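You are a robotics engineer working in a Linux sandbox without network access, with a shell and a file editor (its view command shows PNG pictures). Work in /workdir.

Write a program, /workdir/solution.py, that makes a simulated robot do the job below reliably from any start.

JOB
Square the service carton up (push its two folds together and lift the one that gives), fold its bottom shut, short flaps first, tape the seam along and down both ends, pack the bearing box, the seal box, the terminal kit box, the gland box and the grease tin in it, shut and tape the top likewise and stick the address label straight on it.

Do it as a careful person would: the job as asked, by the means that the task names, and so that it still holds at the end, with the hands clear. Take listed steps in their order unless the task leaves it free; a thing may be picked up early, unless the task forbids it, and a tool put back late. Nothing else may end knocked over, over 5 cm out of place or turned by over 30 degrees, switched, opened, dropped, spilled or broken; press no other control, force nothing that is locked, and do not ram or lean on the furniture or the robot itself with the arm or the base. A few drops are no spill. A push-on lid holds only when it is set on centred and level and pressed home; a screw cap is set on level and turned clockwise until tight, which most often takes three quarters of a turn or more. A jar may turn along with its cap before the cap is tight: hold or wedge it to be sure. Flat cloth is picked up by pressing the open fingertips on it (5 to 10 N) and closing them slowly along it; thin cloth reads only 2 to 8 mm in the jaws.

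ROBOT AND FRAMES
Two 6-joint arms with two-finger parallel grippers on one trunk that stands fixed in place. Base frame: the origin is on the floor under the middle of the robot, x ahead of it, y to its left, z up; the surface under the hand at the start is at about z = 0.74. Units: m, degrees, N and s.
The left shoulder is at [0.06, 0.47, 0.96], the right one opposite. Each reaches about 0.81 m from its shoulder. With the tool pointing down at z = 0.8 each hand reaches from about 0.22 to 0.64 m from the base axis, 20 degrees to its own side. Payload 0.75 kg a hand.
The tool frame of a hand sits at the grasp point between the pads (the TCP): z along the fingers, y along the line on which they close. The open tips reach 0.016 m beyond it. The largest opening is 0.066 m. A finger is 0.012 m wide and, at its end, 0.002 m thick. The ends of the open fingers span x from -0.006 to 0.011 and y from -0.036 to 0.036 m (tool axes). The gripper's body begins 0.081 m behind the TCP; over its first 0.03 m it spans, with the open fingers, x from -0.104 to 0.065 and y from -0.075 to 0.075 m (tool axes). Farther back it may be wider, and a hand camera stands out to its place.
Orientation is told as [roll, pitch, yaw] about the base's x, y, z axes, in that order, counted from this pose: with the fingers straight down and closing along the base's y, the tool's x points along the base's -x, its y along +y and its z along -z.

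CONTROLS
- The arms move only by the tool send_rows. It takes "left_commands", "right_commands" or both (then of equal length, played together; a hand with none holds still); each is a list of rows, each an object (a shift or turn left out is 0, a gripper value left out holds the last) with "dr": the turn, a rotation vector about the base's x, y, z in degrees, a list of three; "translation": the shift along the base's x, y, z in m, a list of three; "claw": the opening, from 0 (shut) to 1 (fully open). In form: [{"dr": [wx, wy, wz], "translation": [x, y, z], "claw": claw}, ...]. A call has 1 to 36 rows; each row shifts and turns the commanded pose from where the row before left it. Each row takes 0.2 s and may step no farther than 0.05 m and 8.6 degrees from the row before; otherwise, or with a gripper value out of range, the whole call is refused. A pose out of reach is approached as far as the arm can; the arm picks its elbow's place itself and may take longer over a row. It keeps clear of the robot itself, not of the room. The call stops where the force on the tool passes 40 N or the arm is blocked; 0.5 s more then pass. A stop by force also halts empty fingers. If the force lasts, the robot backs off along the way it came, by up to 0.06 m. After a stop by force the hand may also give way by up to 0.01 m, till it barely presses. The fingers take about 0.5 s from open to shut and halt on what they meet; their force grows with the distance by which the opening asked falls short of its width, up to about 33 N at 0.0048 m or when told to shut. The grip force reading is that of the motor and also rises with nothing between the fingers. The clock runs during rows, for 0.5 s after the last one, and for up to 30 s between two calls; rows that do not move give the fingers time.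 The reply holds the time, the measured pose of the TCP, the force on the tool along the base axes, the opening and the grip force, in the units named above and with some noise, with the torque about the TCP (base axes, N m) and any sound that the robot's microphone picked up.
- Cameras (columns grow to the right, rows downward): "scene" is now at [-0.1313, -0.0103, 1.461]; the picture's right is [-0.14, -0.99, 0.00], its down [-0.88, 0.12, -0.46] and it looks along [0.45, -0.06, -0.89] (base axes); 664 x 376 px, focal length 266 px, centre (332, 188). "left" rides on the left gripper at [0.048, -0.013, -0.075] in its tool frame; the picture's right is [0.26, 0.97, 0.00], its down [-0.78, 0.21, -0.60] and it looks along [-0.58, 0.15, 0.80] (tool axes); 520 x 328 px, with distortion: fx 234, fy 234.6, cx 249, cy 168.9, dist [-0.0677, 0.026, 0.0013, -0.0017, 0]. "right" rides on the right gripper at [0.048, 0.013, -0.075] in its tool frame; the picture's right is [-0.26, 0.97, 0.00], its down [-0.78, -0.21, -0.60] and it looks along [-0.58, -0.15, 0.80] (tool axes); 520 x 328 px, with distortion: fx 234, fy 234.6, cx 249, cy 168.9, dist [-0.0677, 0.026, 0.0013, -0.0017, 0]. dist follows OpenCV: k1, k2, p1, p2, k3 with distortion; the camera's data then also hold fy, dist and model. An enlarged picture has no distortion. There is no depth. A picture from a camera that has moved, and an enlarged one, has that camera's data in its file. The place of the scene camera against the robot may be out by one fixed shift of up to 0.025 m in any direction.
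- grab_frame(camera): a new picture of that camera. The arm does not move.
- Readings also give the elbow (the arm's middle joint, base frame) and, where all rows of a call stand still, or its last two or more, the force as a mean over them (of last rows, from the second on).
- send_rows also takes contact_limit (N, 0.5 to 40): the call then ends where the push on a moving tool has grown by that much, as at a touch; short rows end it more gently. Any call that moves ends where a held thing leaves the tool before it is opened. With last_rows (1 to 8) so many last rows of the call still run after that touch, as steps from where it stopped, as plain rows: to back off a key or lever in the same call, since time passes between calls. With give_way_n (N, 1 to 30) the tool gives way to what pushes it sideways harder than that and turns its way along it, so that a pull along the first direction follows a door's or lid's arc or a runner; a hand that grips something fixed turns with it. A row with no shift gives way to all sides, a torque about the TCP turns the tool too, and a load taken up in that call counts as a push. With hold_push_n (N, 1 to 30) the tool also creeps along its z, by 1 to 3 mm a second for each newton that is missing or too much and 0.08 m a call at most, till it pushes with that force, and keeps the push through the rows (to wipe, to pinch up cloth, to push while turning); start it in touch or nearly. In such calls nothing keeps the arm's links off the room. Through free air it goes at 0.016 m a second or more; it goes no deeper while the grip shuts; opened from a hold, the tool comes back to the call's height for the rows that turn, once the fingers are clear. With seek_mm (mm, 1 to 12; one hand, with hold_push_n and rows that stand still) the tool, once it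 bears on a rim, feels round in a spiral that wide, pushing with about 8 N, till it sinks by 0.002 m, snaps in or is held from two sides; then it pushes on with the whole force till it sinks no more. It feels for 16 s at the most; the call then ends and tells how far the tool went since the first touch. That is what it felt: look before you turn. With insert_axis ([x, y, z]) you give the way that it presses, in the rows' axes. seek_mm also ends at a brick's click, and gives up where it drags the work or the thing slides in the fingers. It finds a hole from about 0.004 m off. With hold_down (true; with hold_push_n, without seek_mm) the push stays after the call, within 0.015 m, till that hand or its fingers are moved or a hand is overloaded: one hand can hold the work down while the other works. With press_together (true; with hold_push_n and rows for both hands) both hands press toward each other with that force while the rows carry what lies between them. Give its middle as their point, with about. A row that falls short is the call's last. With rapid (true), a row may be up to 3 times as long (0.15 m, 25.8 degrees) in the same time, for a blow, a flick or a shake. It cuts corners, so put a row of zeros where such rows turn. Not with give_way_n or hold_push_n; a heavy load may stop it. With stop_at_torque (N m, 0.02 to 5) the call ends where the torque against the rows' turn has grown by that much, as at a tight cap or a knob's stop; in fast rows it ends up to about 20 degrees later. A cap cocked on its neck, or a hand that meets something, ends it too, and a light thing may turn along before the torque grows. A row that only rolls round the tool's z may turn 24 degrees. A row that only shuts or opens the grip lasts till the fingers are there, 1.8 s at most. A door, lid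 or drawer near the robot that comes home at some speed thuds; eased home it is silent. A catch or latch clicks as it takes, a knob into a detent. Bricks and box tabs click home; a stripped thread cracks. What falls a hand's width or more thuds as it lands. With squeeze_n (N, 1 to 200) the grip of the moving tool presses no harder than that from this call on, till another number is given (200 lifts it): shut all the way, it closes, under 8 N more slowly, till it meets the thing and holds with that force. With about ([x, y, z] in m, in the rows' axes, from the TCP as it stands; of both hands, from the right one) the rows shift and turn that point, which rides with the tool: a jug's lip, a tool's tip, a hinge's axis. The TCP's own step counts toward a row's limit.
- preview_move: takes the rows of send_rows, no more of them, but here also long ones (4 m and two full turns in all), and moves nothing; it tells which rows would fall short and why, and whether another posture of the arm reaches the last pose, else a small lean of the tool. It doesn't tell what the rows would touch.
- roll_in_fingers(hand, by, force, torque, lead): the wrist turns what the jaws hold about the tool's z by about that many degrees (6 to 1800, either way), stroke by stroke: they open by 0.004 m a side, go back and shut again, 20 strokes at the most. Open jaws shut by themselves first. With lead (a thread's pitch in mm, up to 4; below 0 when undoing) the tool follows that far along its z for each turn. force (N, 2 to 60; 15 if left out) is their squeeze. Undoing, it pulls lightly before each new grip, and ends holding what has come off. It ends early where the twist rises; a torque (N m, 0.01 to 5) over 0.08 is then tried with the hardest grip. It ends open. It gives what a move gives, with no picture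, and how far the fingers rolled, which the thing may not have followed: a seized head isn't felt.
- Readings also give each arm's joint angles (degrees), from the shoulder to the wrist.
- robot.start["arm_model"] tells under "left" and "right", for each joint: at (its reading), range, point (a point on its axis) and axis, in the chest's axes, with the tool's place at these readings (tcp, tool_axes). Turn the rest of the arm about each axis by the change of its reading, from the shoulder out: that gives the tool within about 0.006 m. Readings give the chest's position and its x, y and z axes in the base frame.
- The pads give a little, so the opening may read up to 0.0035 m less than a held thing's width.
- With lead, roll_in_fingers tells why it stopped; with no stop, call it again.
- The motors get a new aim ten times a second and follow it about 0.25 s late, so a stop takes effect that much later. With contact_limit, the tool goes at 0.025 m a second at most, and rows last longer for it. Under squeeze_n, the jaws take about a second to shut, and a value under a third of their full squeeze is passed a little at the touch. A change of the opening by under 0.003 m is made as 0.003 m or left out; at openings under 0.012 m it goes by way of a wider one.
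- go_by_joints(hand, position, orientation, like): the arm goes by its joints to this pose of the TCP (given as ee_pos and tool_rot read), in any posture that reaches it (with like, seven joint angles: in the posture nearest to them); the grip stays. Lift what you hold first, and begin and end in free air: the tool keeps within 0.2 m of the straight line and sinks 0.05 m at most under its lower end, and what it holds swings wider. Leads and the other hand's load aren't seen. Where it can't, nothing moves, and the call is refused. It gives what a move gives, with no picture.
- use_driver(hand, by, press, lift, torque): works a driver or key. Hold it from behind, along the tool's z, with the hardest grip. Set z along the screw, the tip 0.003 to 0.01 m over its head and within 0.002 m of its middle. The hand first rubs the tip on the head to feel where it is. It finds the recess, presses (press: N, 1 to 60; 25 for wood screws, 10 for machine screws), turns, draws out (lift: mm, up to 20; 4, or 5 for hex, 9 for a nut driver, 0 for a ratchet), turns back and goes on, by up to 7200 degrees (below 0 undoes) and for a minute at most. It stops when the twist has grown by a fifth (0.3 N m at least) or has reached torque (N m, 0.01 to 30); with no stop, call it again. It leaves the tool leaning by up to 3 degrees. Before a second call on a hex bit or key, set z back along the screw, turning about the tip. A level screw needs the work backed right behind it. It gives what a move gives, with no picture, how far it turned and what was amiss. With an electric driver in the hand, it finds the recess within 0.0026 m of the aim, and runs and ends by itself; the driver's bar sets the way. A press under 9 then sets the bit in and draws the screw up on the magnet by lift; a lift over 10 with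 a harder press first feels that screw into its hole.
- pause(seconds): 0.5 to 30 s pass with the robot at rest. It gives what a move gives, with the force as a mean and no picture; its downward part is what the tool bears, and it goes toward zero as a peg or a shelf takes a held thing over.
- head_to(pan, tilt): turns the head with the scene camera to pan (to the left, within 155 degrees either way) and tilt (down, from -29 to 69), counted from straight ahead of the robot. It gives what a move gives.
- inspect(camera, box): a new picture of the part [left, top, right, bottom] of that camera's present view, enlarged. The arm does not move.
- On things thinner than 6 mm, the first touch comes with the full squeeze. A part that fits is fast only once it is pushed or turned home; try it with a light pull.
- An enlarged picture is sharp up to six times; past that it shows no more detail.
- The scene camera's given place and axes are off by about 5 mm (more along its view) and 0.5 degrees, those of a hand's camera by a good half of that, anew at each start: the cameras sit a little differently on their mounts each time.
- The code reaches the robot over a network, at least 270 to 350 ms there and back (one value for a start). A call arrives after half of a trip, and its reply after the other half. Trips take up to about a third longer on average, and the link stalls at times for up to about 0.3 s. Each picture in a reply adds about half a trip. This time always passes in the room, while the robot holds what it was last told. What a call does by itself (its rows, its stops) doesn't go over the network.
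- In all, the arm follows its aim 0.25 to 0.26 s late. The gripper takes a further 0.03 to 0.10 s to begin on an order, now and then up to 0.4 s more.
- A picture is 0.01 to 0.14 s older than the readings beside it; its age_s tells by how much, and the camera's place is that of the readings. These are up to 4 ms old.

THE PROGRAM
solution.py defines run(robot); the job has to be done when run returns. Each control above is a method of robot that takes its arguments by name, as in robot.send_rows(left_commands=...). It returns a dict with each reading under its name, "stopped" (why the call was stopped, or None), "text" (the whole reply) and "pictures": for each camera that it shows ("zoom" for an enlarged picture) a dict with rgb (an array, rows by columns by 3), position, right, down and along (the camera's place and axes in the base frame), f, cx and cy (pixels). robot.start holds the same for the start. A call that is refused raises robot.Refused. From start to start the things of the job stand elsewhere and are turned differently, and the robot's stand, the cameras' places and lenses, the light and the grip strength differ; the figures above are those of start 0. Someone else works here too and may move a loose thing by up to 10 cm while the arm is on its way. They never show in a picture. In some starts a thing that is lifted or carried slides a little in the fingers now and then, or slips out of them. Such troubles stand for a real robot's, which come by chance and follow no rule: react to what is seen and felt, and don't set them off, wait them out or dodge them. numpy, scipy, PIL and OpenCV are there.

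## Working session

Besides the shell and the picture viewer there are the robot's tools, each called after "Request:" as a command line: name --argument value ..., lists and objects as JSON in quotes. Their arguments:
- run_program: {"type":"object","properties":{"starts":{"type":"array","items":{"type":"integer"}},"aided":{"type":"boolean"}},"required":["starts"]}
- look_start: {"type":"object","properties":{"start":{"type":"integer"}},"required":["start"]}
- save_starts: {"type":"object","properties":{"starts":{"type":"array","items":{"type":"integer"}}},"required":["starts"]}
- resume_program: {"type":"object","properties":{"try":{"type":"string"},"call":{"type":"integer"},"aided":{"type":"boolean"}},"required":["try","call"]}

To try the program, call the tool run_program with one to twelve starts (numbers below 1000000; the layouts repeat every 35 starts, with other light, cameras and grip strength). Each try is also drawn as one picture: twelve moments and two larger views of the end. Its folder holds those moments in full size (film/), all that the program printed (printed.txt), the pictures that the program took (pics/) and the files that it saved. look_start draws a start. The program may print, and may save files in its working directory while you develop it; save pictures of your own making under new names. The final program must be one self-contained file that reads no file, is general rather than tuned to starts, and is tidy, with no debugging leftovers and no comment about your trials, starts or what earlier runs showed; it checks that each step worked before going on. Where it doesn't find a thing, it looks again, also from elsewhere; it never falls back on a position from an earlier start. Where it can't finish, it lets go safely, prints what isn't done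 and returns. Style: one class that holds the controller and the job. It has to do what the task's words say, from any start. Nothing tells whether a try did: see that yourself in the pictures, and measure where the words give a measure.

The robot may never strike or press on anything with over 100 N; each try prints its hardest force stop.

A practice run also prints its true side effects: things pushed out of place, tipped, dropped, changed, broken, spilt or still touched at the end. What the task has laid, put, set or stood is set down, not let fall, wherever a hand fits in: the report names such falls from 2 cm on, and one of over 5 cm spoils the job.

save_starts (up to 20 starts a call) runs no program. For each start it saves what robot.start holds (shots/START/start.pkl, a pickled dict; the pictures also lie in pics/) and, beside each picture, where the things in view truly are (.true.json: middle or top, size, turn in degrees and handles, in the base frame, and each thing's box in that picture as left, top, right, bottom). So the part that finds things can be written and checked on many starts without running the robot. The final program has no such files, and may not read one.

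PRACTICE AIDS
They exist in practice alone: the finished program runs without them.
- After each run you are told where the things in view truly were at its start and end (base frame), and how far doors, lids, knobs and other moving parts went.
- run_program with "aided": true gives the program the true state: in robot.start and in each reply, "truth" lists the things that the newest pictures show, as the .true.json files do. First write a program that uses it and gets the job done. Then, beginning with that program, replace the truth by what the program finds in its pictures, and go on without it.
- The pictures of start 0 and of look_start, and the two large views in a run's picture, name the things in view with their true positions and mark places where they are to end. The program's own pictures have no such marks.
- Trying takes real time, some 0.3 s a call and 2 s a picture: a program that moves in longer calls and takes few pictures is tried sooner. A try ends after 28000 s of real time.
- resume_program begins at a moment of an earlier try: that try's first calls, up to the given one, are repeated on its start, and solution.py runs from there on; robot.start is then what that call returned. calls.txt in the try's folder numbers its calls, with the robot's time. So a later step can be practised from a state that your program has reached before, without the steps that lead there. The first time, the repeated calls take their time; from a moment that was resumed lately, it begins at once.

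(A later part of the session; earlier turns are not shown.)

```bash
cd /workdir/dev; cat rig.py lib.py harness.py mk.py last.sh
```

```text
from lib import *
from cam import *
KJ=A(78,180,180,50,50,20)
def jac(h,q):
    s=1 if h=='right' else -1
    p0,p1,p2,p3,R=fk(h,q,True); R1=rz(s*q[0]); y=R1[:,1]; f=unit(p2-p1); w=R@rz(-s*q[5])[:,1]
    ax=[s*Z,y,y,s*f,w,s*R[:,2]]; pt=[p0,p0,p1,p2,p2,p2]
    return np.array([np.r_[np.cross(a,p3-p),a] for a,p in zip(ax,pt)]).T
def slerp(a,b,t): return (a[0]+(b[0]-a[0])*t, Rot.from_rotvec(rv(b[1]@a[1].T)*t,degrees=True).as_matrix()@a[1])
class Short(Exception): pass
class Rig2(Rig):
    strict=True
    def __init__(s,robot):
        Rig.__init__(s,robot)
        s.aim=dict(s.cmd); s.way={h:np.zeros(6) for h in H}; s.push={h:np.zeros(6) for h in H}; s.trim={h:np.zeros(6) for h in H}
        s.flip={h:False for h in H}; s.load={h:np.zeros(3) for h in H}; s.wt={h:0. for h in H}
    def joints(s,h,P,near=None):
        q=ik(h,P[0],P[1],s.flip[h])
        if q is None or (q<LO).any() or (q>HI).any(): raise Short(f'{h} {P[0]} {rpy(P[1]).round()} {q}')
        return q
    def lead(s,h,P,q,way,push):
        J=jac(h,q); l=J[2]
        sag=A(0,-.15-2.2*l[1],.45,-2.6*l[3],-1.2*l[4],0); fr=A(.15,.1+1.15*abs(l[1]),.32,.18,.22,.1)
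        W=push+np.r_[Z*s.wt[h],np.cross(P[1]@s.load[h],Z*s.wt[h])]
        return fk(h,q-sag+fr*way+np.degrees(J.T@W/KJ)+s.trim[h])
    def mv(s,left=None,right=None,v=.15,w=35,rest=1,claw=None,push=None,quiet=True,fric=1.,rows=1,**kw):
        W={h:([x] if isinstance(x,tuple) else list(x)) for h,x in (('left',left),('right',right)) if x is not None}
        for h in (push or {}): W.setdefault(h,[s.aim[h]])
        path={h:[s.aim[h]] for h in W}
        for k in range(max(map(len,W.values()))):
            T={h:W[h][min(k,len(W[h])-1)] for h in W}; cur={h:path[h][-1] for h in W}
            T={h:(cur[h][0] if T[h][0] is None else A(T[h][0]),cur[h][1] if T[h][1] is None else T[h][1]) for h in W}
            n=max(rows,int(np.ceil(max(max(np.linalg.norm(T[h][0]-cur[h][0])/v,np.linalg.norm(rv(T[h][1]@cur[h][1].T))/w) for h in W)/.2-1e-6)))
            for h in W: path[h]+=[slerp(cur[h],T[h],(i+1)/n) for i in range(n)]
        plan={}
        for h in W:
            f0=s.push[h]; f1=f0 if h not in (push or {}) else np.r_[push[h],np.zeros(6)][:6]
            q0=s.joints(h,path[h][0]) ; way=s.way[h]; N=len(path[h])-1; out=[]; last=s.cmd[h]
            for i,P in enumerate(path[h][1:]):
                q=s.joints(h,P); way=np.clip(way+(q-q0)/.04,-1,1); q0=q; f=f0+(f1-f0)*(i+1)/N
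                out.append((P,s.lead(h,P,q,way*fric,f),way,f))
            plan[h]=out
        seq={h:[] for h in W}; cur={h:s.cmd[h] for h in W}
        for i in range(N):
            m=max(1,int(np.ceil(max(max(np.linalg.norm(plan[h][i][1][0]-cur[h][0])/.049,np.linalg.norm(rv(plan[h][i][1][1]@cur[h][1].T))/8.5) for h in W))))
            for h in W:
                a=cur[h]
                for j in range(m):
                    b=slerp(a,plan[h][i][1],(j+1)/m)
                    seq[h].append(({'translation':(b[0]-cur[h][0]).tolist(),'dr':rv(b[1]@cur[h][1].T).tolist()},plan[h][i],b)); cur[h]=b
        for h in W:
            seq[h]+=[({},)+seq[h][-1][1:] for _ in range(rest)]
            c=claw.get(h) if isinstance(claw,dict) else claw
            if c is not None: seq[h][0][0]['claw']=float(c)
        N=len(seq[h])
        for i in range(0,N,36):
            r=s.note(s.r.send_rows(**{h+'_commands':[x[0] for x in seq[h][i:i+36]] for h in W},**kw))
            for h in W: _,(s.aim[h],_,s.way[h],s.push[h]),s.cmd[h]=seq[h][min(i+36,N)-1]
            extra=[l for l in r['text'].split('\n') if not l.startswith(('stopped','stops so far','t:','left_','right_','chest','head','left joints','right joints'))]
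            if extra: s.log(extra)
            if r['stopped'] or 'out of reach' in r['text']:
                s.log('STOPPED',(r['stopped'] or '')[:120])
                for h in W: s.cmd[h]=s.aim[h]=s.pose(h); s.push[h]=np.zeros(6); s.trim[h]=np.zeros(6)
                if s.strict: raise Short('stopped')
                break
        if not quiet: s.show(*W)
        return r
    def by(s,left=None,right=None,**kw):
        return s.mv(**{h:(s.aim[h][0]+A(d),None) for h,d in (('left',left),('right',right)) if d is not None},**kw)
    def err(s,h):
        p,R=s.pose(h); return np.r_[p-s.aim[h][0],rv(R@s.aim[h][1].T)]
    def felt(s,h):
        "force the hand exerts, from the joints' deflection"
        q=ik(h,*s.pose(h),s.flip[h]); qa=ik(h,*s.aim[h],s.flip[h]); J=jac(h,q)
        tau=np.radians(qa-q)*KJ+J.T@s.push[h]; wgt=1/A(.25,.8,.7,.2,.2,.1)
        return np.linalg.lstsq(J[:3].T*wgt[:,None],tau*wgt,rcond=None)[0]
    def show(s,*hs):
        I=lambda v:' '.join(str(int(round(x))) for x in v)
        s.log(*[f"{h[0].upper()} {I(s.pose(h)[0]*1e3)} e {I(s.err(h)[:3]*1e3)} f {I(s.felt(h))} op {s.last[h+'_opening']*1e3:.1f} |" for h in hs or H])
    def settle(s,*hs,n=2,tol=.001,free=None):
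        for i in range(n):
            todo=[]
            for h in hs:
                e=s.err(h)[:3]
                if free is not None: e-=free*(free@e)
                if np.linalg.norm(e)>tol:
                    d=np.degrees(np.linalg.solve(jac(h,s.joints(h,s.aim[h]))[:3,:3],-np.clip(e,-.008,.008)))
                    big=np.abs(d)>.04; s.way[h]=s.way[h].copy(); flip=big&(s.way[h][:3]*d<0)
                    s.trim[h][:3]+=d*big*np.where(flip,.5,1); s.way[h][:3][big]=np.sign(d[big]); todo.append(h)
            if not todo: return
            s.mv(**{h:s.aim[h] for h in todo})
    def jgo(s,h,p,R,flip=False):
        s.flip[h]=flip; P=(A(p),R); s.trim[h]=np.zeros(6); s.push[h]=np.zeros(6); s.way[h]=np.zeros(6)
        q=s.joints(h,P); c=s.lead(h,P,q,s.way[h],s.push[h])
        r=s.note(s.r.go_by_joints(hand=h,position=c[0].tolist(),orientation=rpy(c[1]).tolist(),like=np.insert(q,2,0).tolist()))
        s.aim[h]=P; s.cmd[h]=c
        if r['stopped']: s.log('JGO STOPPED',r['stopped'])
        return r
    def park(s):
        s.jgo('left',A(.25,.5,1.08),DOWN); s.jgo('right',A(.25,-.5,1.08),DOWN); s.r.head_to(pan=0,tilt=55); s.p0=s.pic()
    def down(s,*hs,d=-Z,step=.005,most=.04,lag=.0035):
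        "step along d until the tool lags; the aim ends where it touched"
        hs=list(hs); out={}
        for i in range(int(most/step)):
            s.by(**{h:d*step for h in hs},v=.03)
            for h in list(hs):
                e=s.err(h)[:3]
                if -e@d>lag:
                    s.log('touch',h,s.pose(h)[0],(e*1e3).round(1),i); out[h]=(s.aim[h][0]+d*(e@d),s.aim[h][1]); hs.remove(h)
            if not hs: break
        s.mv(**out,fric=0); return out
CAM={'left':(A(.048,-.013,-.075),np.stack([unit([.26,.97,0]),unit([-.78,.21,-.6]),unit([-.58,.15,.8])],1)),'right':(A(.048,.013,-.075),np.stack([unit([-.26,.97,0]),unit([-.78,-.21,-.6]),unit([-.58,-.15,.8])],1))}
def lookat(g,h,target,eye,up=12,roll=0,go=True):
    "hand camera at eye, with the target above the fingers in the picture"
    d=unit(A(target)-A(eye)); yaw=np.degrees(np.arctan2(d[1],d[0])); lean=np.degrees(np.arccos(-d[2]))
    R=aim(yaw,lean,0)@rz(roll)@turn([0,1,0],36-up); P=(A(eye)-R@CAM[h][0],R)
    if go: g.mv(**{h:[(g.aim[h][0]+Z*.05,None),P]},claw=1)
    return P
import numpy as np, json, sys, warnings; warnings.simplefilter("ignore")
from scipy.spatial.transform import Rotation as Rot
np.set_printoptions(precision=4,suppress=True,linewidth=200)
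A=lambda *a: np.array(a[0] if len(a)==1 else a,float)
DOWN=np.diag([-1.,1,-1]); H=('left','right')
def unit(v): v=np.asarray(v,float); return v/np.linalg.norm(v)
def rot(rpy): return Rot.from_euler('xyz',rpy,degrees=True).as_matrix()@DOWN
def rpy(R): return Rot.from_matrix(R@DOWN).as_euler('xyz',degrees=True)
def turn(axis,deg): return Rot.from_rotvec(unit(axis)*np.radians(deg)).as_matrix()
def rz(d): return turn([0,0,1],d)
def rv(R): return Rot.from_matrix(R).as_rotvec(degrees=True)
def frame(z,y=None,x=None):
    z=unit(z)
    if y is not None: x=unit(np.cross(y,z))
    else: x=unit(np.asarray(x)-z*(z@np.asarray(x)))
    return np.stack([x,np.cross(z,x),z],1)
def aim(yaw,lean,roll=0):
    "fingers lean from straight down toward the heading yaw; roll about the fingers"
    return rz(yaw)@turn([0,1,0],-lean)@DOWN@rz(roll)
LO=A(-175,-104,2,-175,-105,-175); HI=A(175,70,178,175,126,175)
def fk(h,q,links=False):
    s=1 if h=='right' else -1
    R=rz(s*q[0]); p0=A(.06,-.47*s,.96)
    R=R@turn([0,1,0],q[1]); p1=p0+R@A(.06,0,.3)
    R=R@turn([0,1,0],q[2]); p2=p1+R@A(0,0,.3)
    R=R@rz(s*q[3])@turn([0,1,0],q[4])@rz(s*q[5]); p3=p2+R@A(0,0,.1998)
    return (p0,p1,p2,p3,R) if links else (p3,R)
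def ik(h,p,R,flip=False):
    s=1 if h=='right' else -1
    w=p-R[:,2]*.1998-A(.06,-.47*s,.96); a=np.hypot(.06,.3); off=np.degrees(np.arctan2(.06,.3))
    r=np.hypot(w[0],w[1]); d=np.linalg.norm(w); c=(d*d-a*a-.09)/(2*a*.3)
    if abs(c)>1: return None
    e=np.arccos(c); q1=np.degrees(np.arctan2(w[1],w[0]))
    q2=np.degrees(np.arctan2(r,w[2])-np.arctan2(.3*np.sin(e),a+.3*np.cos(e)))-off; q3=np.degrees(e)+off
    M=(rz(q1)@turn([0,1,0],q2+q3)).T@R
    q4,q5,q6=Rot.from_matrix(M).as_euler('ZYZ',degrees=True)
    if flip: q4,q5,q6=(q4+360)%360-180,-q5,(q6+360)%360-180
    return A(s*q1,q2,q3,s*q4,q5,s*q6)
class Rig:
    def __init__(s,robot):
        s.r=robot; s.last=robot.start; s.truth={}
        s.cmd={h:s.pose(h) for h in H}; s.f=open('dbg.txt','w') if robot._r else sys.stdout; s.note(robot.start)
    def log(s,*a):
        if s.r._r: print(f'[{s.r.n}]',*a,file=s.f,flush=True)
    def note(s,r):
        if 'left_ee_pos' in r: s.last=r
        for t in r.get('truth',[]) or []: s.truth[t['name'].replace('service carton','c').strip()]=t
        return r
    def pose(s,h): return A(s.last[h+'_ee_pos']),rot(s.last[h+'_tool_rot'])
    def q(s,h): return A(s.last[h+'_joint angles'])[[0,1,3,4,5,6]]
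    def go(s,left=None,right=None,v=0.15,w=35,rest=1,claw=None,quiet=False,**kw):
        "left/right: a pose or a list of poses (same count)"
        W={h:([x] if isinstance(x,tuple) else list(x)) for h,x in (('left',left),('right',right)) if x is not None}
        cur={h:s.cmd[h] for h in W}; rows={h:[] for h in W}; poses={h:[] for h in W}
        for k in range(max(map(len,W.values()))):
            T={h:W[h][min(k,len(W[h])-1)] for h in W}
            T={h:(A(T[h][0]),cur[h][1] if T[h][1] is None else T[h][1]) for h in W}
            D={h:(T[h][0]-cur[h][0],rv(T[h][1]@cur[h][1].T)) for h in W}
            n=max(1,int(np.ceil(max(max(np.linalg.norm(d)/v,np.linalg.norm(a)/w) for d,a in D.values())/.2-1e-6)))
            for h in W:
                for i in range(n):
                    rows[h].append({'translation':[float(x) for x in D[h][0]/n],'dr':[float(x) for x in D[h][1]/n]})
                    poses[h].append((cur[h][0]+D[h][0]*(i+1)/n,Rot.from_rotvec(D[h][1]*(i+1)/n,degrees=True).as_matrix()@cur[h][1]))
                cur[h]=T[h]
        for h in W:
            rows[h]+=[{} for _ in range(rest)]; poses[h]+=[cur[h]]*rest
            c=claw.get(h) if isinstance(claw,dict) else claw
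            if c is not None: rows[h][0]['claw']=float(c)
        N=len(rows[h])
        for i in range(0,N,36):
            r=s.note(s.r.send_rows(**{h+'_commands':rows[h][i:i+36] for h in W},**kw))
            for h in W: s.cmd[h]=poses[h][min(i+36,N)-1]
            if r['stopped']:
                s.log('STOPPED',r['stopped'][:90])
                for h in W: s.cmd[h]=s.pose(h)
                break
        if not quiet:
            for h in W:
                p,R=s.pose(h)
                s.log(h[0],'cmd',cur[h][0],'err',((p-cur[h][0])*1e3).round(1),rv(R@cur[h][1].T).round(1),'F',r[h+'_ft_force'],'q',s.q(h).round().astype(int),'op',r[h+'_opening'])
        extra=[l for l in r['text'].split('\n') if not l.startswith(('stopped','stops so far','t:','left_','right_','chest','head','left joints','right joints'))]
        if extra: s.log(extra)
        return r
    def grip(s,h,claw,**kw):
        r=s.note(s.r.send_rows(**{h+'_commands':[{'claw':float(claw)},{}]},**kw)); s.log('grip',h,claw,r[h+'_opening'],r[h+'_gripper_force'],r['stopped']); return r
    def jgo(s,h,p,R,flip=False):
        q=ik(h,A(p),R,flip); kw={}
        if q is not None: kw['like']=[float(x) for x in np.insert(q,2,0)]
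        r=s.note(s.r.go_by_joints(hand=h,position=[float(x) for x in p],orientation=[float(x) for x in rpy(R)],**kw)); s.cmd[h]=(A(p),R)
        pp,RR=s.pose(h); s.log('jgo',h,A(p),'err',((pp-A(p))*1e3).round(1),rv(RR@R.T).round(1),s.q(h).round(),r['stopped']); return r
    def pic(s,cam='scene',box=None):
        r=s.note(s.r.inspect(camera=cam,box=[int(b) for b in box]) if box is not None else s.r.grab_frame(camera=cam)); return next(iter(r['pictures'].values()))
    def state(s):
        o=[]
        for n,t in s.truth.items():
            if n=='c': o.append(f"c {(A(t['centre'])*1e3).round().astype(int)} {t['yaw']:.0f} {t['tilt']}")
            elif n.startswith('c ') and 'now' in t: o.append(''.join(w[0] for w in n.split()[1:3])+f" {t['now']:.0f}")
        s.log(' '.join(sorted(x for x in o if not x.startswith('bw'))))

Z=A(0,0,1)
def tip(p,R): return (A(p)-R[:,2]*.016,R)
def cframe(g):
    t=g.truth['c inside']; Y=t['yaw']; u=rz(Y)@A(1,0,0); w=rz(Y)@A(0,1,0)
    c=A(t['top'])+w*.0445; c[2]=.74
    return c,Y,u,w
def touch(g,h,d=-Z,step=.004,most=.04,keep=.002):
    "step along d until the tool stops following"
    p=g.pose(h)[0]; stalls=0
    for i in range(int(most/step)):
        g.go(**{h:(g.cmd[h][0]+d*step,None)},v=.03,quiet=True); n=g.pose(h)[0]; m=(n-p)@d; p=n
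        if m<step*.35:
            g.log('touch',h,p,'err',((p-g.cmd[h][0])*1e3).round(1),g.last[h+'_ft_force'],i); return p
def at(p,R,off): return (A(p)-R@A(off),R)
def jac(h,q):
    p,R=fk(h,q); J=np.zeros((6,6))
    for i in range(6):
        d=np.array(q,float); d[i]+=1e-3; p2,R2=fk(h,d); J[:3,i]=(p2-p)/np.radians(1e-3); J[3:,i]=rv(R2@R.T)/1e-3
    return J
def servo(g,left=None,right=None,n=3,tol=.0007,free=None,v=.05,gain=.8):
    "correct the command until the reading is at the pose; free: direction not corrected"
    T={h:x for h,x in (('left',left),('right',right)) if x is not None}
    for i in range(n):
        C={}; worst=0
        for h,(p,R) in T.items():
            pp,RR=g.pose(h); e=p-pp; a=rv(R@RR.T)
            if free is not None: e=e-free*(e@free)
            worst=max(worst,np.linalg.norm(e)); C[h]=(g.cmd[h][0]+gain*e,Rot.from_rotvec(gain*a,degrees=True).as_matrix()@g.cmd[h][1])
        if worst<tol: break
        g.go(**C,v=v,quiet=True)
def show(g,*hs):
    for h in hs or H:
        p,R=g.pose(h); g.log(h[0],p,rpy(R).round(1),'err',((p-g.cmd[h][0])*1e3).round(1),rv(R@g.cmd[h][1].T).round(1),'F',g.last[h+'_ft_force'],'q',g.q(h).round().astype(int),g.last[h+'_opening'])
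KJ=A(78,180,180,50,50,20); SAG=A(0,.55,.35,0,0,0)
def lead(h,p,R,F=(0,0,0),M=(0,0,0)):
    "command that holds the pose while the hand exerts F, M"
    q=ik(h,A(p),R); return fk(h,q-SAG+np.degrees(jac(h,q).T@np.r_[F,M]/KJ))
def tstate(g,n):
    t=g.truth[n]; g.log(n,t['centre'],t.get('size'),'yaw',t['yaw'],'tilt',t['tilt'],t.get('foot_top_z'),t.get('handles',''),{k:v for k,v in t.items() if k not in('name','centre','size','yaw','tilt','foot_top_z','handles')})
def zoom(g,P,half=60,cam='scene'):
    from cam import proj
    if not hasattr(g,'p0'): g.p0=g.pic()
    c=proj(g.p0,A(P)); c=np.clip(c,[half*1.76,half],[664-half*1.76,376-half]); return g.pic(cam,[c[0]-half*1.76,c[1]-half,c[0]+half*1.76,c[1]+half])
"""Development only: records every call, and replays the first calls of an earlier try."""
import pickle, os, sys, numpy as np, cv2, json
class Mismatch(BaseException): pass
def pack(r):
    if not isinstance(r,dict): return r
    r=dict(r); P={}
    for c,p in r.get('pictures',{}).items():
        p=dict(p); p['rgb']=cv2.imencode('.png',np.ascontiguousarray(p['rgb']),[cv2.IMWRITE_PNG_COMPRESSION,1])[1].tobytes(); P[c]=p
    r['pictures']=P; return r
def unpack(r):
    if not isinstance(r,dict): return r
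    r=dict(r); P={}
    for c,p in r.get('pictures',{}).items():
        p=dict(p); p['rgb']=cv2.imdecode(np.frombuffer(p['rgb'],'u1'),1); P[c]=p
    r['pictures']=P; return r
def rundir(name):
    name=str(name)
    if os.path.isdir(name): return name
    import glob
    g=glob.glob('/workdir/runs/%s*'%(name.zfill(3)+'_' if name.isdigit() else name)); return sorted(g)[0]
def load(name):
    out=[]
    with open(rundir(name)+'/log.pkl','rb') as f:
        while True:
            try: out.append(pickle.load(f))
            except EOFError: return out
def same(a,b):
    if isinstance(a,dict): return isinstance(b,dict) and a.keys()==b.keys() and all(same(a[k],b[k]) for k in a)
    if isinstance(a,(list,tuple,np.ndarray)): return isinstance(b,(list,tuple,np.ndarray)) and len(a)==len(b) and all(same(x,y) for x,y in zip(a,b))
    if isinstance(a,(float,np.floating)): return abs(a-b)<2e-5
    return a==b
class OffRefused(Exception): pass
class Rec:
    def __init__(s,robot,replay=None,upto=0,strict=True):
        s._r=robot; s.n=0; s._log=load(replay) if replay else None; s._upto=upto if replay else 0; s._strict=strict
        s.Refused=robot.Refused if robot else OffRefused
        s._f=open('log.pkl','wb') if robot else None
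        first=s._log[0] if replay else ('start',{},pack(robot.start))
        s.start=unpack(first[2]); s._w(first)
    def _w(s,e):
        if s._f: pickle.dump(e,s._f); s._f.flush()
    def __getattr__(s,name):
        def call(**kw):
            s.n+=1
            if s.n<=s._upto:
                if s.n>=len(s._log): raise Mismatch(s.n-1,'end of log')
                e=s._log[s.n]
                if e[0]!=name or (s._strict and not same(e[1],kw)): raise Mismatch(s.n-1,name,e[0])
                s._w(e)
                if isinstance(e[2],str): raise s.Refused(e[2])
                return unpack(e[2])
            try: r=getattr(s._r,name)(**kw)
            except s._r.Refused as x:
                s._w((name,kw,str(x))); raise
            s._w((name,kw,pack(r))); return r
        return call
"""mk.py exp.py [try]: writes solution.py for an experiment; with a try, finds the call to resume from."""
import sys,os,io,contextlib
sys.path.insert(0,'/workdir/dev'); import harness
src=open(sys.argv[1]).read(); rep=None; upto=0
if len(sys.argv)>2:
    rep=os.path.basename(harness.rundir(sys.argv[2])); g={'__name__':'x'}; exec(compile(src,sys.argv[1],'exec'),g)
    R=harness.Rec(None,rep,10**9)
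    try: g['main'](R); upto=R.n
    except harness.Mismatch as m: upto=m.args[0]; print(m.args)
    except g['Short'] as e: upto=R.n; print('Short',e)
    if len(sys.argv)>3: upto=min(upto,int(sys.argv[3]))
    print('resume',rep,upto)
open('/workdir/solution.py','w').write("import sys; sys.path.insert(0,'/workdir/dev'); import harness\n"+src+f"\n\ndef run(robot):\n    try: main(harness.Rec(robot,{rep!r},{upto}))\n    except Short as e: print('ABORT',e)\n")
#!/bin/bash
# last.sh [npics] [cols] [scale] [lines]: montage of the newest try's last pictures, and its log since the resume point
d=$(ls -d /workdir/runs/*/ | sort -V | tail -1); echo $d
n=$(grep -o 'harness.Rec(robot,[^)]*)' $d/solution.py | sed 's/.*,//; s/)//'); n=${n:-0}
awk -v n=$n '{k=$1; gsub(/[^0-9]/,"",k); if (k+0>n) print}' $d/dbg.txt | tail -n ${4:-40} | cut -c1-230
[ "${1:-6}" != 0 ] && python3 /workdir/dev/mont.py /workdir/dev/v.png ${2:-3} ${3:-0.8} $(ls $d/pics/*.png | sort -V | tail -${1:-6})
true
```

```bash
cd /workdir/dev; for f in e10 e12 e14 e15 e17 e22 e20; do echo "#### $f"; cat $f.py; done
```

```text
#### e10
from rig import *
def square(g,over=125):
    c,Y,u,w=cframe(g); P=lambda a,b,z:c+a*u+b*w+z*Z
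    RL=aim(Y,30,0); RR=aim(Y+180,20,90); op=.04
    low=A(0,-np.sign(RR[2,1])*op/2,.016); T=tip
    g.mv(left=T(P(-.133,0,.12),RL),right=at(P(.304,0,.12),RR,low),claw={'left':.3,'right':op/.066})
    g.mv(left=T(P(-.133,0,.010),RL),right=at(P(.304,0,.008),RR,low),v=.08)
    t0=g.down(*H); g.mv(push={'left':-Z*5})
    fold=lambda t:.17*(u*np.cos(np.radians(t))+Z*np.sin(np.radians(t)))
    def look(): g.show('right'); zoom(g,P(.05,0,.05),70); g.state()
    def step(t,f,shift=0,lean=30,lift=0,ld=8,dz=0,down=0,left=True):
        d=-unit(u*.24+fold(t)); kw={}
        if left: kw=dict(left=T(l0+u*shift+Z*lift,aim(Y,lean,0)))
        g.mv(right=(p0+fold(t)-fold(2)+u*shift-Z*dz,None),push={'left':(u*f*(-d@u)-Z*ld)*left,'right':d*f-Z*down},rows=4,v=.05,**kw)
    for hover in (.009,.0105,.0075):
        g.mv(right=(t0['right'][0]+Z*hover,RR)); g.settle('right')
        for k in range(12):
            g.by(right=-u*.004,v=.03); g.settle('right',n=1,free=u)
            if g.err('right')[:3]@u>.006: break
        g.log('hover',g.pose('right')[0][2]-t0['right'][0][2])
        for h in H: g.aim[h]=g.pose(h)
        p0=g.aim['right'][0]; l0=g.aim['left'][0]+RL[:,2]*.016
        g.mv(push={'left':u*16-Z*8,'right':-u*16},rows=4,fric=0)
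        span=lambda:np.linalg.norm(g.pose('right')[0]-g.pose('left')[0]); s0=span()
        step(6,18); step(13,15); g.log('span',span()-s0); step(20,11); g.log('span',span()-s0); look()
        if g.truth['c left wall']['now']>10: break
        step(2,8); g.mv(push={'left':-Z*5,'right':Z*0}); g.mv(right=(t0['right'][0]+Z*.02,RR))
    else: return
    step(30,7); step(42,5); step(55,4,lean=32); look()
    step(60,4,lean=34,lift=.005,ld=0); step(68,3,.035,40,.007,0); step(77,3,.07,47,.009,0); step(86,3,.10,52,.010,0); look()
    step(88,2,.10,52,.010,0,dz=.002,down=7)
    ld=lambda o:A(0,-low[1]/op*o,.016)
    q=g.aim['right'][0]+RR@ld(op); R2=aim(Y+180,6,90)
    g.mv(right=at(q+u*.004,R2,ld(.066)),claw={'right':1},push={'right':-u*2-Z*8},rows=3); look()
    g.mv(left=[T(l0+u*.07+Z*.03,aim(Y,50,0)),T(l0-u*.06+Z*.1,aim(Y,50,0))],push={'left':Z*0})
    p0=g.aim['right'][0]-fold(90)
    for t,f,dn in ((100,1.5,7),(110,1,5),(120,0,4),(130,0,4),(137,0,5)): g.mv(right=(p0+fold(t),None),push={'right':-u*f-Z*dn},rows=3,v=.05)
    look()
    g.mv(right=[(p0+fold(t),None) for t in (127,117,107,97)],push={'right':Z*0},v=.06); g.by(right=u*.02+Z*.03); g.by(right=u*.06+Z*.04); look()
def main(robot):
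    g=Rig2(robot); g.park(); g.state(); square(g)
#### e12
from rig import *
from e10 import square
SG={'left':-1,'right':1}
def look(g,P,half=70,hs=H): g.show(*hs); zoom(g,P,half); g.state()
def cs(d): return np.cos(np.radians(d)),np.sin(np.radians(d))
def flaphand(h,c,M,th,beta,lean=62,depth=.027,up=.04):
    u,w,z=M.T; s=SG[h]; ct,st=cs(th); e=u*ct+z*st; m=u*st-z*ct; cb,sb=cs(beta); f=-w*cb+s*m*sb; cl,sl=cs(lean)
    return tip(c+s*.122*u-.047*w+f*(.086-depth)+e*up,frame(-f*sl-e*cl,x=-e))
def standup(g,xt=.40,yt=-.05,beta=30):
    t=g.truth['c']; M=rz(t['yaw']); u,w,_=M.T; th=g.truth['c right wall']['now']
    c=A(t['centre'])+Z*.087+u*.085*cs(th)[0]
    G={h:flaphand(h,c,M,th,0) for h in H}; back=lambda P,d,z=0:(P[0]-P[1][:,2]*d+Z*z,P[1])
    g.mv(left=(g.aim['left'][0]+Z*.12,None))
    g.mv(**{h:[(A(.3,-SG[h]*.25,1.03),aim(SG[h]*20,35,0)),back(G[h],.07,.0)] for h in H},claw=.8); g.settle(*H)
    g.mv(**G,v=.06); g.settle(*H); look(g,c)
    g.mv(**G,claw=0,rest=4); look(g,c)
    T=A(xt,yt,0)-c*A(1,1,0)
    def pose(h,f,up):
        cf,sf=cs(f); return flaphand(h,c+Z*(.089*cf+.137*sf-.089+up)+T*min(1,f/35),rz((-90-t['yaw'])*f/90)@turn(-u,f)@M,90,beta*np.clip((f-30)/45,0,1))
    for h in H: g.wt[h]=.6
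    g.mv(**{h:pose(h,0,.04) for h in H},v=.08); look(g,c)
    g.mv(**{h:[pose(h,f,.03) for f in (15,30,45)] for h in H},w=30); look(g,c)
    g.mv(**{h:[pose(h,f,u_) for f,u_ in ((60,.03),(75,.025),(90,.02))] for h in H},w=30); look(g,c)
    for h in H: g.wt[h]=0
    g.mv(**{h:pose(h,90,-.003) for h in H},v=.04); look(g,c)
def main(robot):
    g=Rig2(robot); g.park(); g.state(); square(g); standup(g)
#### e14
from rig import *
from e12 import *
def stand(g):
    "centre of the rim (inner), long axis u (to the right), w"
    t=g.truth['c inside']; M=rz(t['yaw']); return A(t['top'][0],t['top'][1],.924),M
def short(g):
    g.down(*H,step=.004,lag=.003); g.mv(left=g.aim['left'],right=g.aim['right'],claw=.5,rest=3)
    g.mv(**{h:(g.aim[h][0]-g.aim[h][1][:,2]*.05,None) for h in H}); look(g,A(.4,-.05,.9),90)
    c,M=stand(g); u,w,_=M.T; Y=g.truth['c inside']['yaw']; g.log(c,Y)
    R={'left':aim(Y,20,0),'right':aim(Y+180,20,0)}
    def P(h,a,r=.055,off=.008):
        s=SG[h]; ca,sa=cs(a); return tip(c+s*.12*u+r*(-s*sa*u+ca*Z)+off*(s*ca*u+sa*Z),R[h])
    g.mv(**{h:[(P(h,-45)[0]+Z*.08,R[h]),P(h,-45,.06)] for h in H},claw=1); g.settle(*H); look(g,c,90)
    for a in (-20,0,20,40,65,90):
        g.mv(**{h:P(h,a,.06) for h in H},v=.04); look(g,c,90)
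def main(robot):
    g=Rig2(robot); g.park(); g.state(); square(g); standup(g); short(g)
#### e15
from rig import *
from e12 import *
from e14 import stand, short
def more(g):
    c,M=stand(g); u,w,_=M.T; Y=g.truth['c inside']['yaw']; g.log(c,Y)
    def P(h,a,r=.055,off=.006,lean=20):
        s=SG[h]; ca,sa=cs(a); return tip(c+s*.12*u+r*(-s*sa*u+ca*Z)+off*(s*ca*u+sa*Z),aim(Y+90+90*s,lean,0))
    def F(h,a,f): s=SG[h]; ca,sa=cs(a); return -f*(s*ca*u+sa*Z)
    for a,f in ((90,4),(105,4),(120,4),(135,4),(145,4)):
        g.mv(**{h:P(h,a,.055,lean=20) for h in H},push={h:F(h,a,f) for h in H},v=.04,rows=3); look(g,c,90)
    g.mv(**{h:[P(h,a,.055) for a in (120,90,70,50,30)] for h in H},push={h:Z*0 for h in H},v=.08); look(g,c,90)
    g.by(left=Z*.05-u*.04,right=Z*.05+u*.04); look(g,c,90)
    g.note(g.r.pause(seconds=5)); look(g,c,90)
def main(robot):
    g=Rig2(robot); g.park(); g.state(); square(g); standup(g); short(g); more(g)
#### e17
from rig import *
from e12 import *
from e14 import stand, short
from e15 import more
def again(g):
    c,M=stand(g); u,w,_=M.T; Y=g.truth['c inside']['yaw']; g.log(c,Y)
    def P(h,a,r=.055,off=.006,lean=20):
        s=SG[h]; ca,sa=cs(a); return tip(c+s*.12*u+r*(-s*sa*u+ca*Z)+off*(s*ca*u+sa*Z),aim(Y+90+90*s,lean,0))
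    def F(h,a,f): s=SG[h]; ca,sa=cs(a); return -f*(s*ca*u+sa*Z)
    def st(): g.show(); g.pic(); g.log([g.truth[f'c {n} bottom flap']['now'] for n in H],g.truth['c']['centre'],g.truth['c left wall']['now'])
    for f,t in ((4,10),(10,1),(18,1)):
        g.mv(**{h:[P(h,a) for a in (60,90,115,130,145)] for h in H},push={h:F(h,140,4) for h in H},v=.08)
        g.mv(push={h:F(h,145,f) for h in H},rows=4); g.note(g.r.pause(seconds=t)); st()
        g.mv(push={h:F(h,145,2) for h in H},rows=3)
        g.mv(**{h:[P(h,a,.055) for a in (120,90,70,50)] for h in H},push={h:Z*0 for h in H},v=.08); st()
def main(robot):
    g=Rig2(robot); g.park(); g.state(); square(g); standup(g); short(g); more(g); again(g)
#### e22
from rig import *
from e12 import *
from e14 import stand, short
from e15 import more
from e17 import again
from e7 import pickgun,gunR,hand,ROLLER
def yaw(g,T=A(.385,-.075,.924),YT=-25):
    c,M=stand(g); Y=g.truth['c inside']['yaw']
    def P(f,up=0): y=Y+(YT-Y)*f; return tip(c+(T-c)*f+rz(y)@A(0,-.087,.089-.03+up),aim(y,0,0))
    g.mv(left=(A(.3,.3,1.1),DOWN),right=(g.aim['right'][0]+Z*.04,None))
    g.mv(right=[(A(.32,-.15,1.06),aim(0,0,0)),P(0,.05)],claw=.7); g.settle('right'); g.mv(right=P(0),v=.06); g.mv(right=P(0),claw=0,rest=4)
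    g.mv(right=[P(f,.005) for f in np.linspace(0,1,7)]+[P(1)],w=25); g.mv(right=P(1),claw=.6,rest=3); g.mv(right=P(1,.05)); look(g,c,90)
def long(g):
    c,M=stand(g); u,w,_=M.T; Y=g.truth['c inside']['yaw']; g.log(c,Y); c=c+Z*.003
    def P(h,a,r=.066,off=.004,lean=55):
        s=-SG[h]; ca,sa=cs(a); return tip(c+s*.087*w+r*(-s*sa*w+ca*Z)+off*(s*ca*w+sa*Z),aim(Y-90*s,lean if h=='left' else 45,0))
    def F(h,a,f): s=-SG[h]; ca,sa=cs(a); return -f*(s*ca*w+sa*Z)
    L,R=H; B=lambda o:P(R,0,.025,o)
    g.mv(left=[P(L,0,.09,.06),P(L,-20)],right=[P(R,0,.11,.06),B(.025)],claw=1); g.settle(*H)
    g.mv(left=P(L,0),right=B(.003),v=.05)
    for a,f in ((15,6),(30,6),(50,5),(70,4),(86,4)):
        g.mv(left=P(L,a),push={L:F(L,a,f),R:F(R,0,f*cs(a)[0])},v=.04,rows=3)
    look(g,c,90)
    g.mv(left=[P(L,70),P(L,40),P(L,0,.04,.02),P(L,0,-.012,.02)],right=[P(R,0,.025,.015),P(R,0,off=.012)],push={L:Z*0,R:Z*0})
    g.mv(left=P(L,0,-.012,.003),right=P(R,0),v=.05)
    for a,f in ((15,6),(30,6),(50,5),(70,4),(86,4)):
        g.mv(right=P(R,a),push={R:F(R,a,f),L:F(L,0,f*cs(a)[0])},v=.04,rows=3)
    look(g,c,90)
    g.mv(left=[P(L,0,-.012,.03),P(L,0,.1,.04)],right=[P(R,70),P(R,40),P(R,0,.1,.04)],push={L:Z*0,R:Z*0},v=.1); look(g,c,90)
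from e20 import hold
def shut(g):
    g.park(); g.state(); square(g); standup(g); short(g); more(g); again(g); g.by(left=A(0,.04,.07),right=A(0,-.04,.07)); yaw(g)
    long(g); hold(g); g.c,g.M=stand(g); g.Y=g.truth['c inside']['yaw']
    g.mv(right=(A(.3,-.45,1.05),DOWN)); g.pic(); pickgun(g)
def tape(g):
    c,M,Y=g.c,g.M,g.Y; u,w,_=M.T; c=c+Z*.005
    P=lambda a,z,p=88:hand(gunR(Y,p,90),ROLLER,c+u*a+Z*z)
    def see(): g.show(); g.pic('left'); zoom(g,c+u*.1,60); g.state(); tstate(g,'red tape gun')
    g.mv(right=[(P(.165,-.055)[0]-w*.15,P(0,0)[1]),P(.165,-.055)]); g.settle('right'); see()
    g.down('right',d=-u,step=.004,lag=.005); g.mv(push={'right':-u*5},rows=3,rest=3); see()
    g.by(right=Z*.03,v=.03); see()
    g.by(right=Z*.025,v=.03); see()
    g.mv(right=[P(.132,.008),P(.124,.014),P(.10,.012)],push={'right':-Z*5},v=.03); see()
    g.by(right=-u*.04,v=.03); see()
def main(robot):
    g=Rig2(robot); shut(g); tape(g)
#### e20
from rig import *
from e12 import *
from e14 import stand
from e18 import upto
from e19 import long
def hold(g,at_=-.03,lean=40):
    c,M=stand(g); u,w,_=M.T; Y=g.truth['c inside']['yaw']; c=c+Z*.003; R=aim(Y,lean,0)
    def P(h,a,r=.06,off=.008):
        s=-SG[h]; ca,sa=cs(a); p=c+s*.087*w+r*(-s*sa*w+ca*Z)+off*(s*ca*w+sa*Z)
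        return tip(p+u*.07,aim(Y+90,45,0)) if h=='right' else tip(p+u*at_-w*.033,R)
    g.mv(left=[(P('left',0)[0]+Z*.03,aim(Y-30,lean,0)),P('left',45,off=.04)],right=[P('right',0,.1,.03),P('right',45,off=.02)],claw={'left':1,'right':.4}); g.settle(*H)
    g.mv(right=[P('right',a) for a in (45,60,75,90)],push={'right':-Z*6},v=.05); look(g,c,90)
    g.mv(left=[P('left',a) for a in (45,60,75,90)],push={'left':-Z*10},v=.05); look(g,c,90)
    g.mv(right=[P('right',90,off=.03),P('right',0,.1,.06)],push={'right':Z*0}); look(g,c,90)
def main(robot):
    g=Rig2(robot); upto(g); long(g); hold(g)
```

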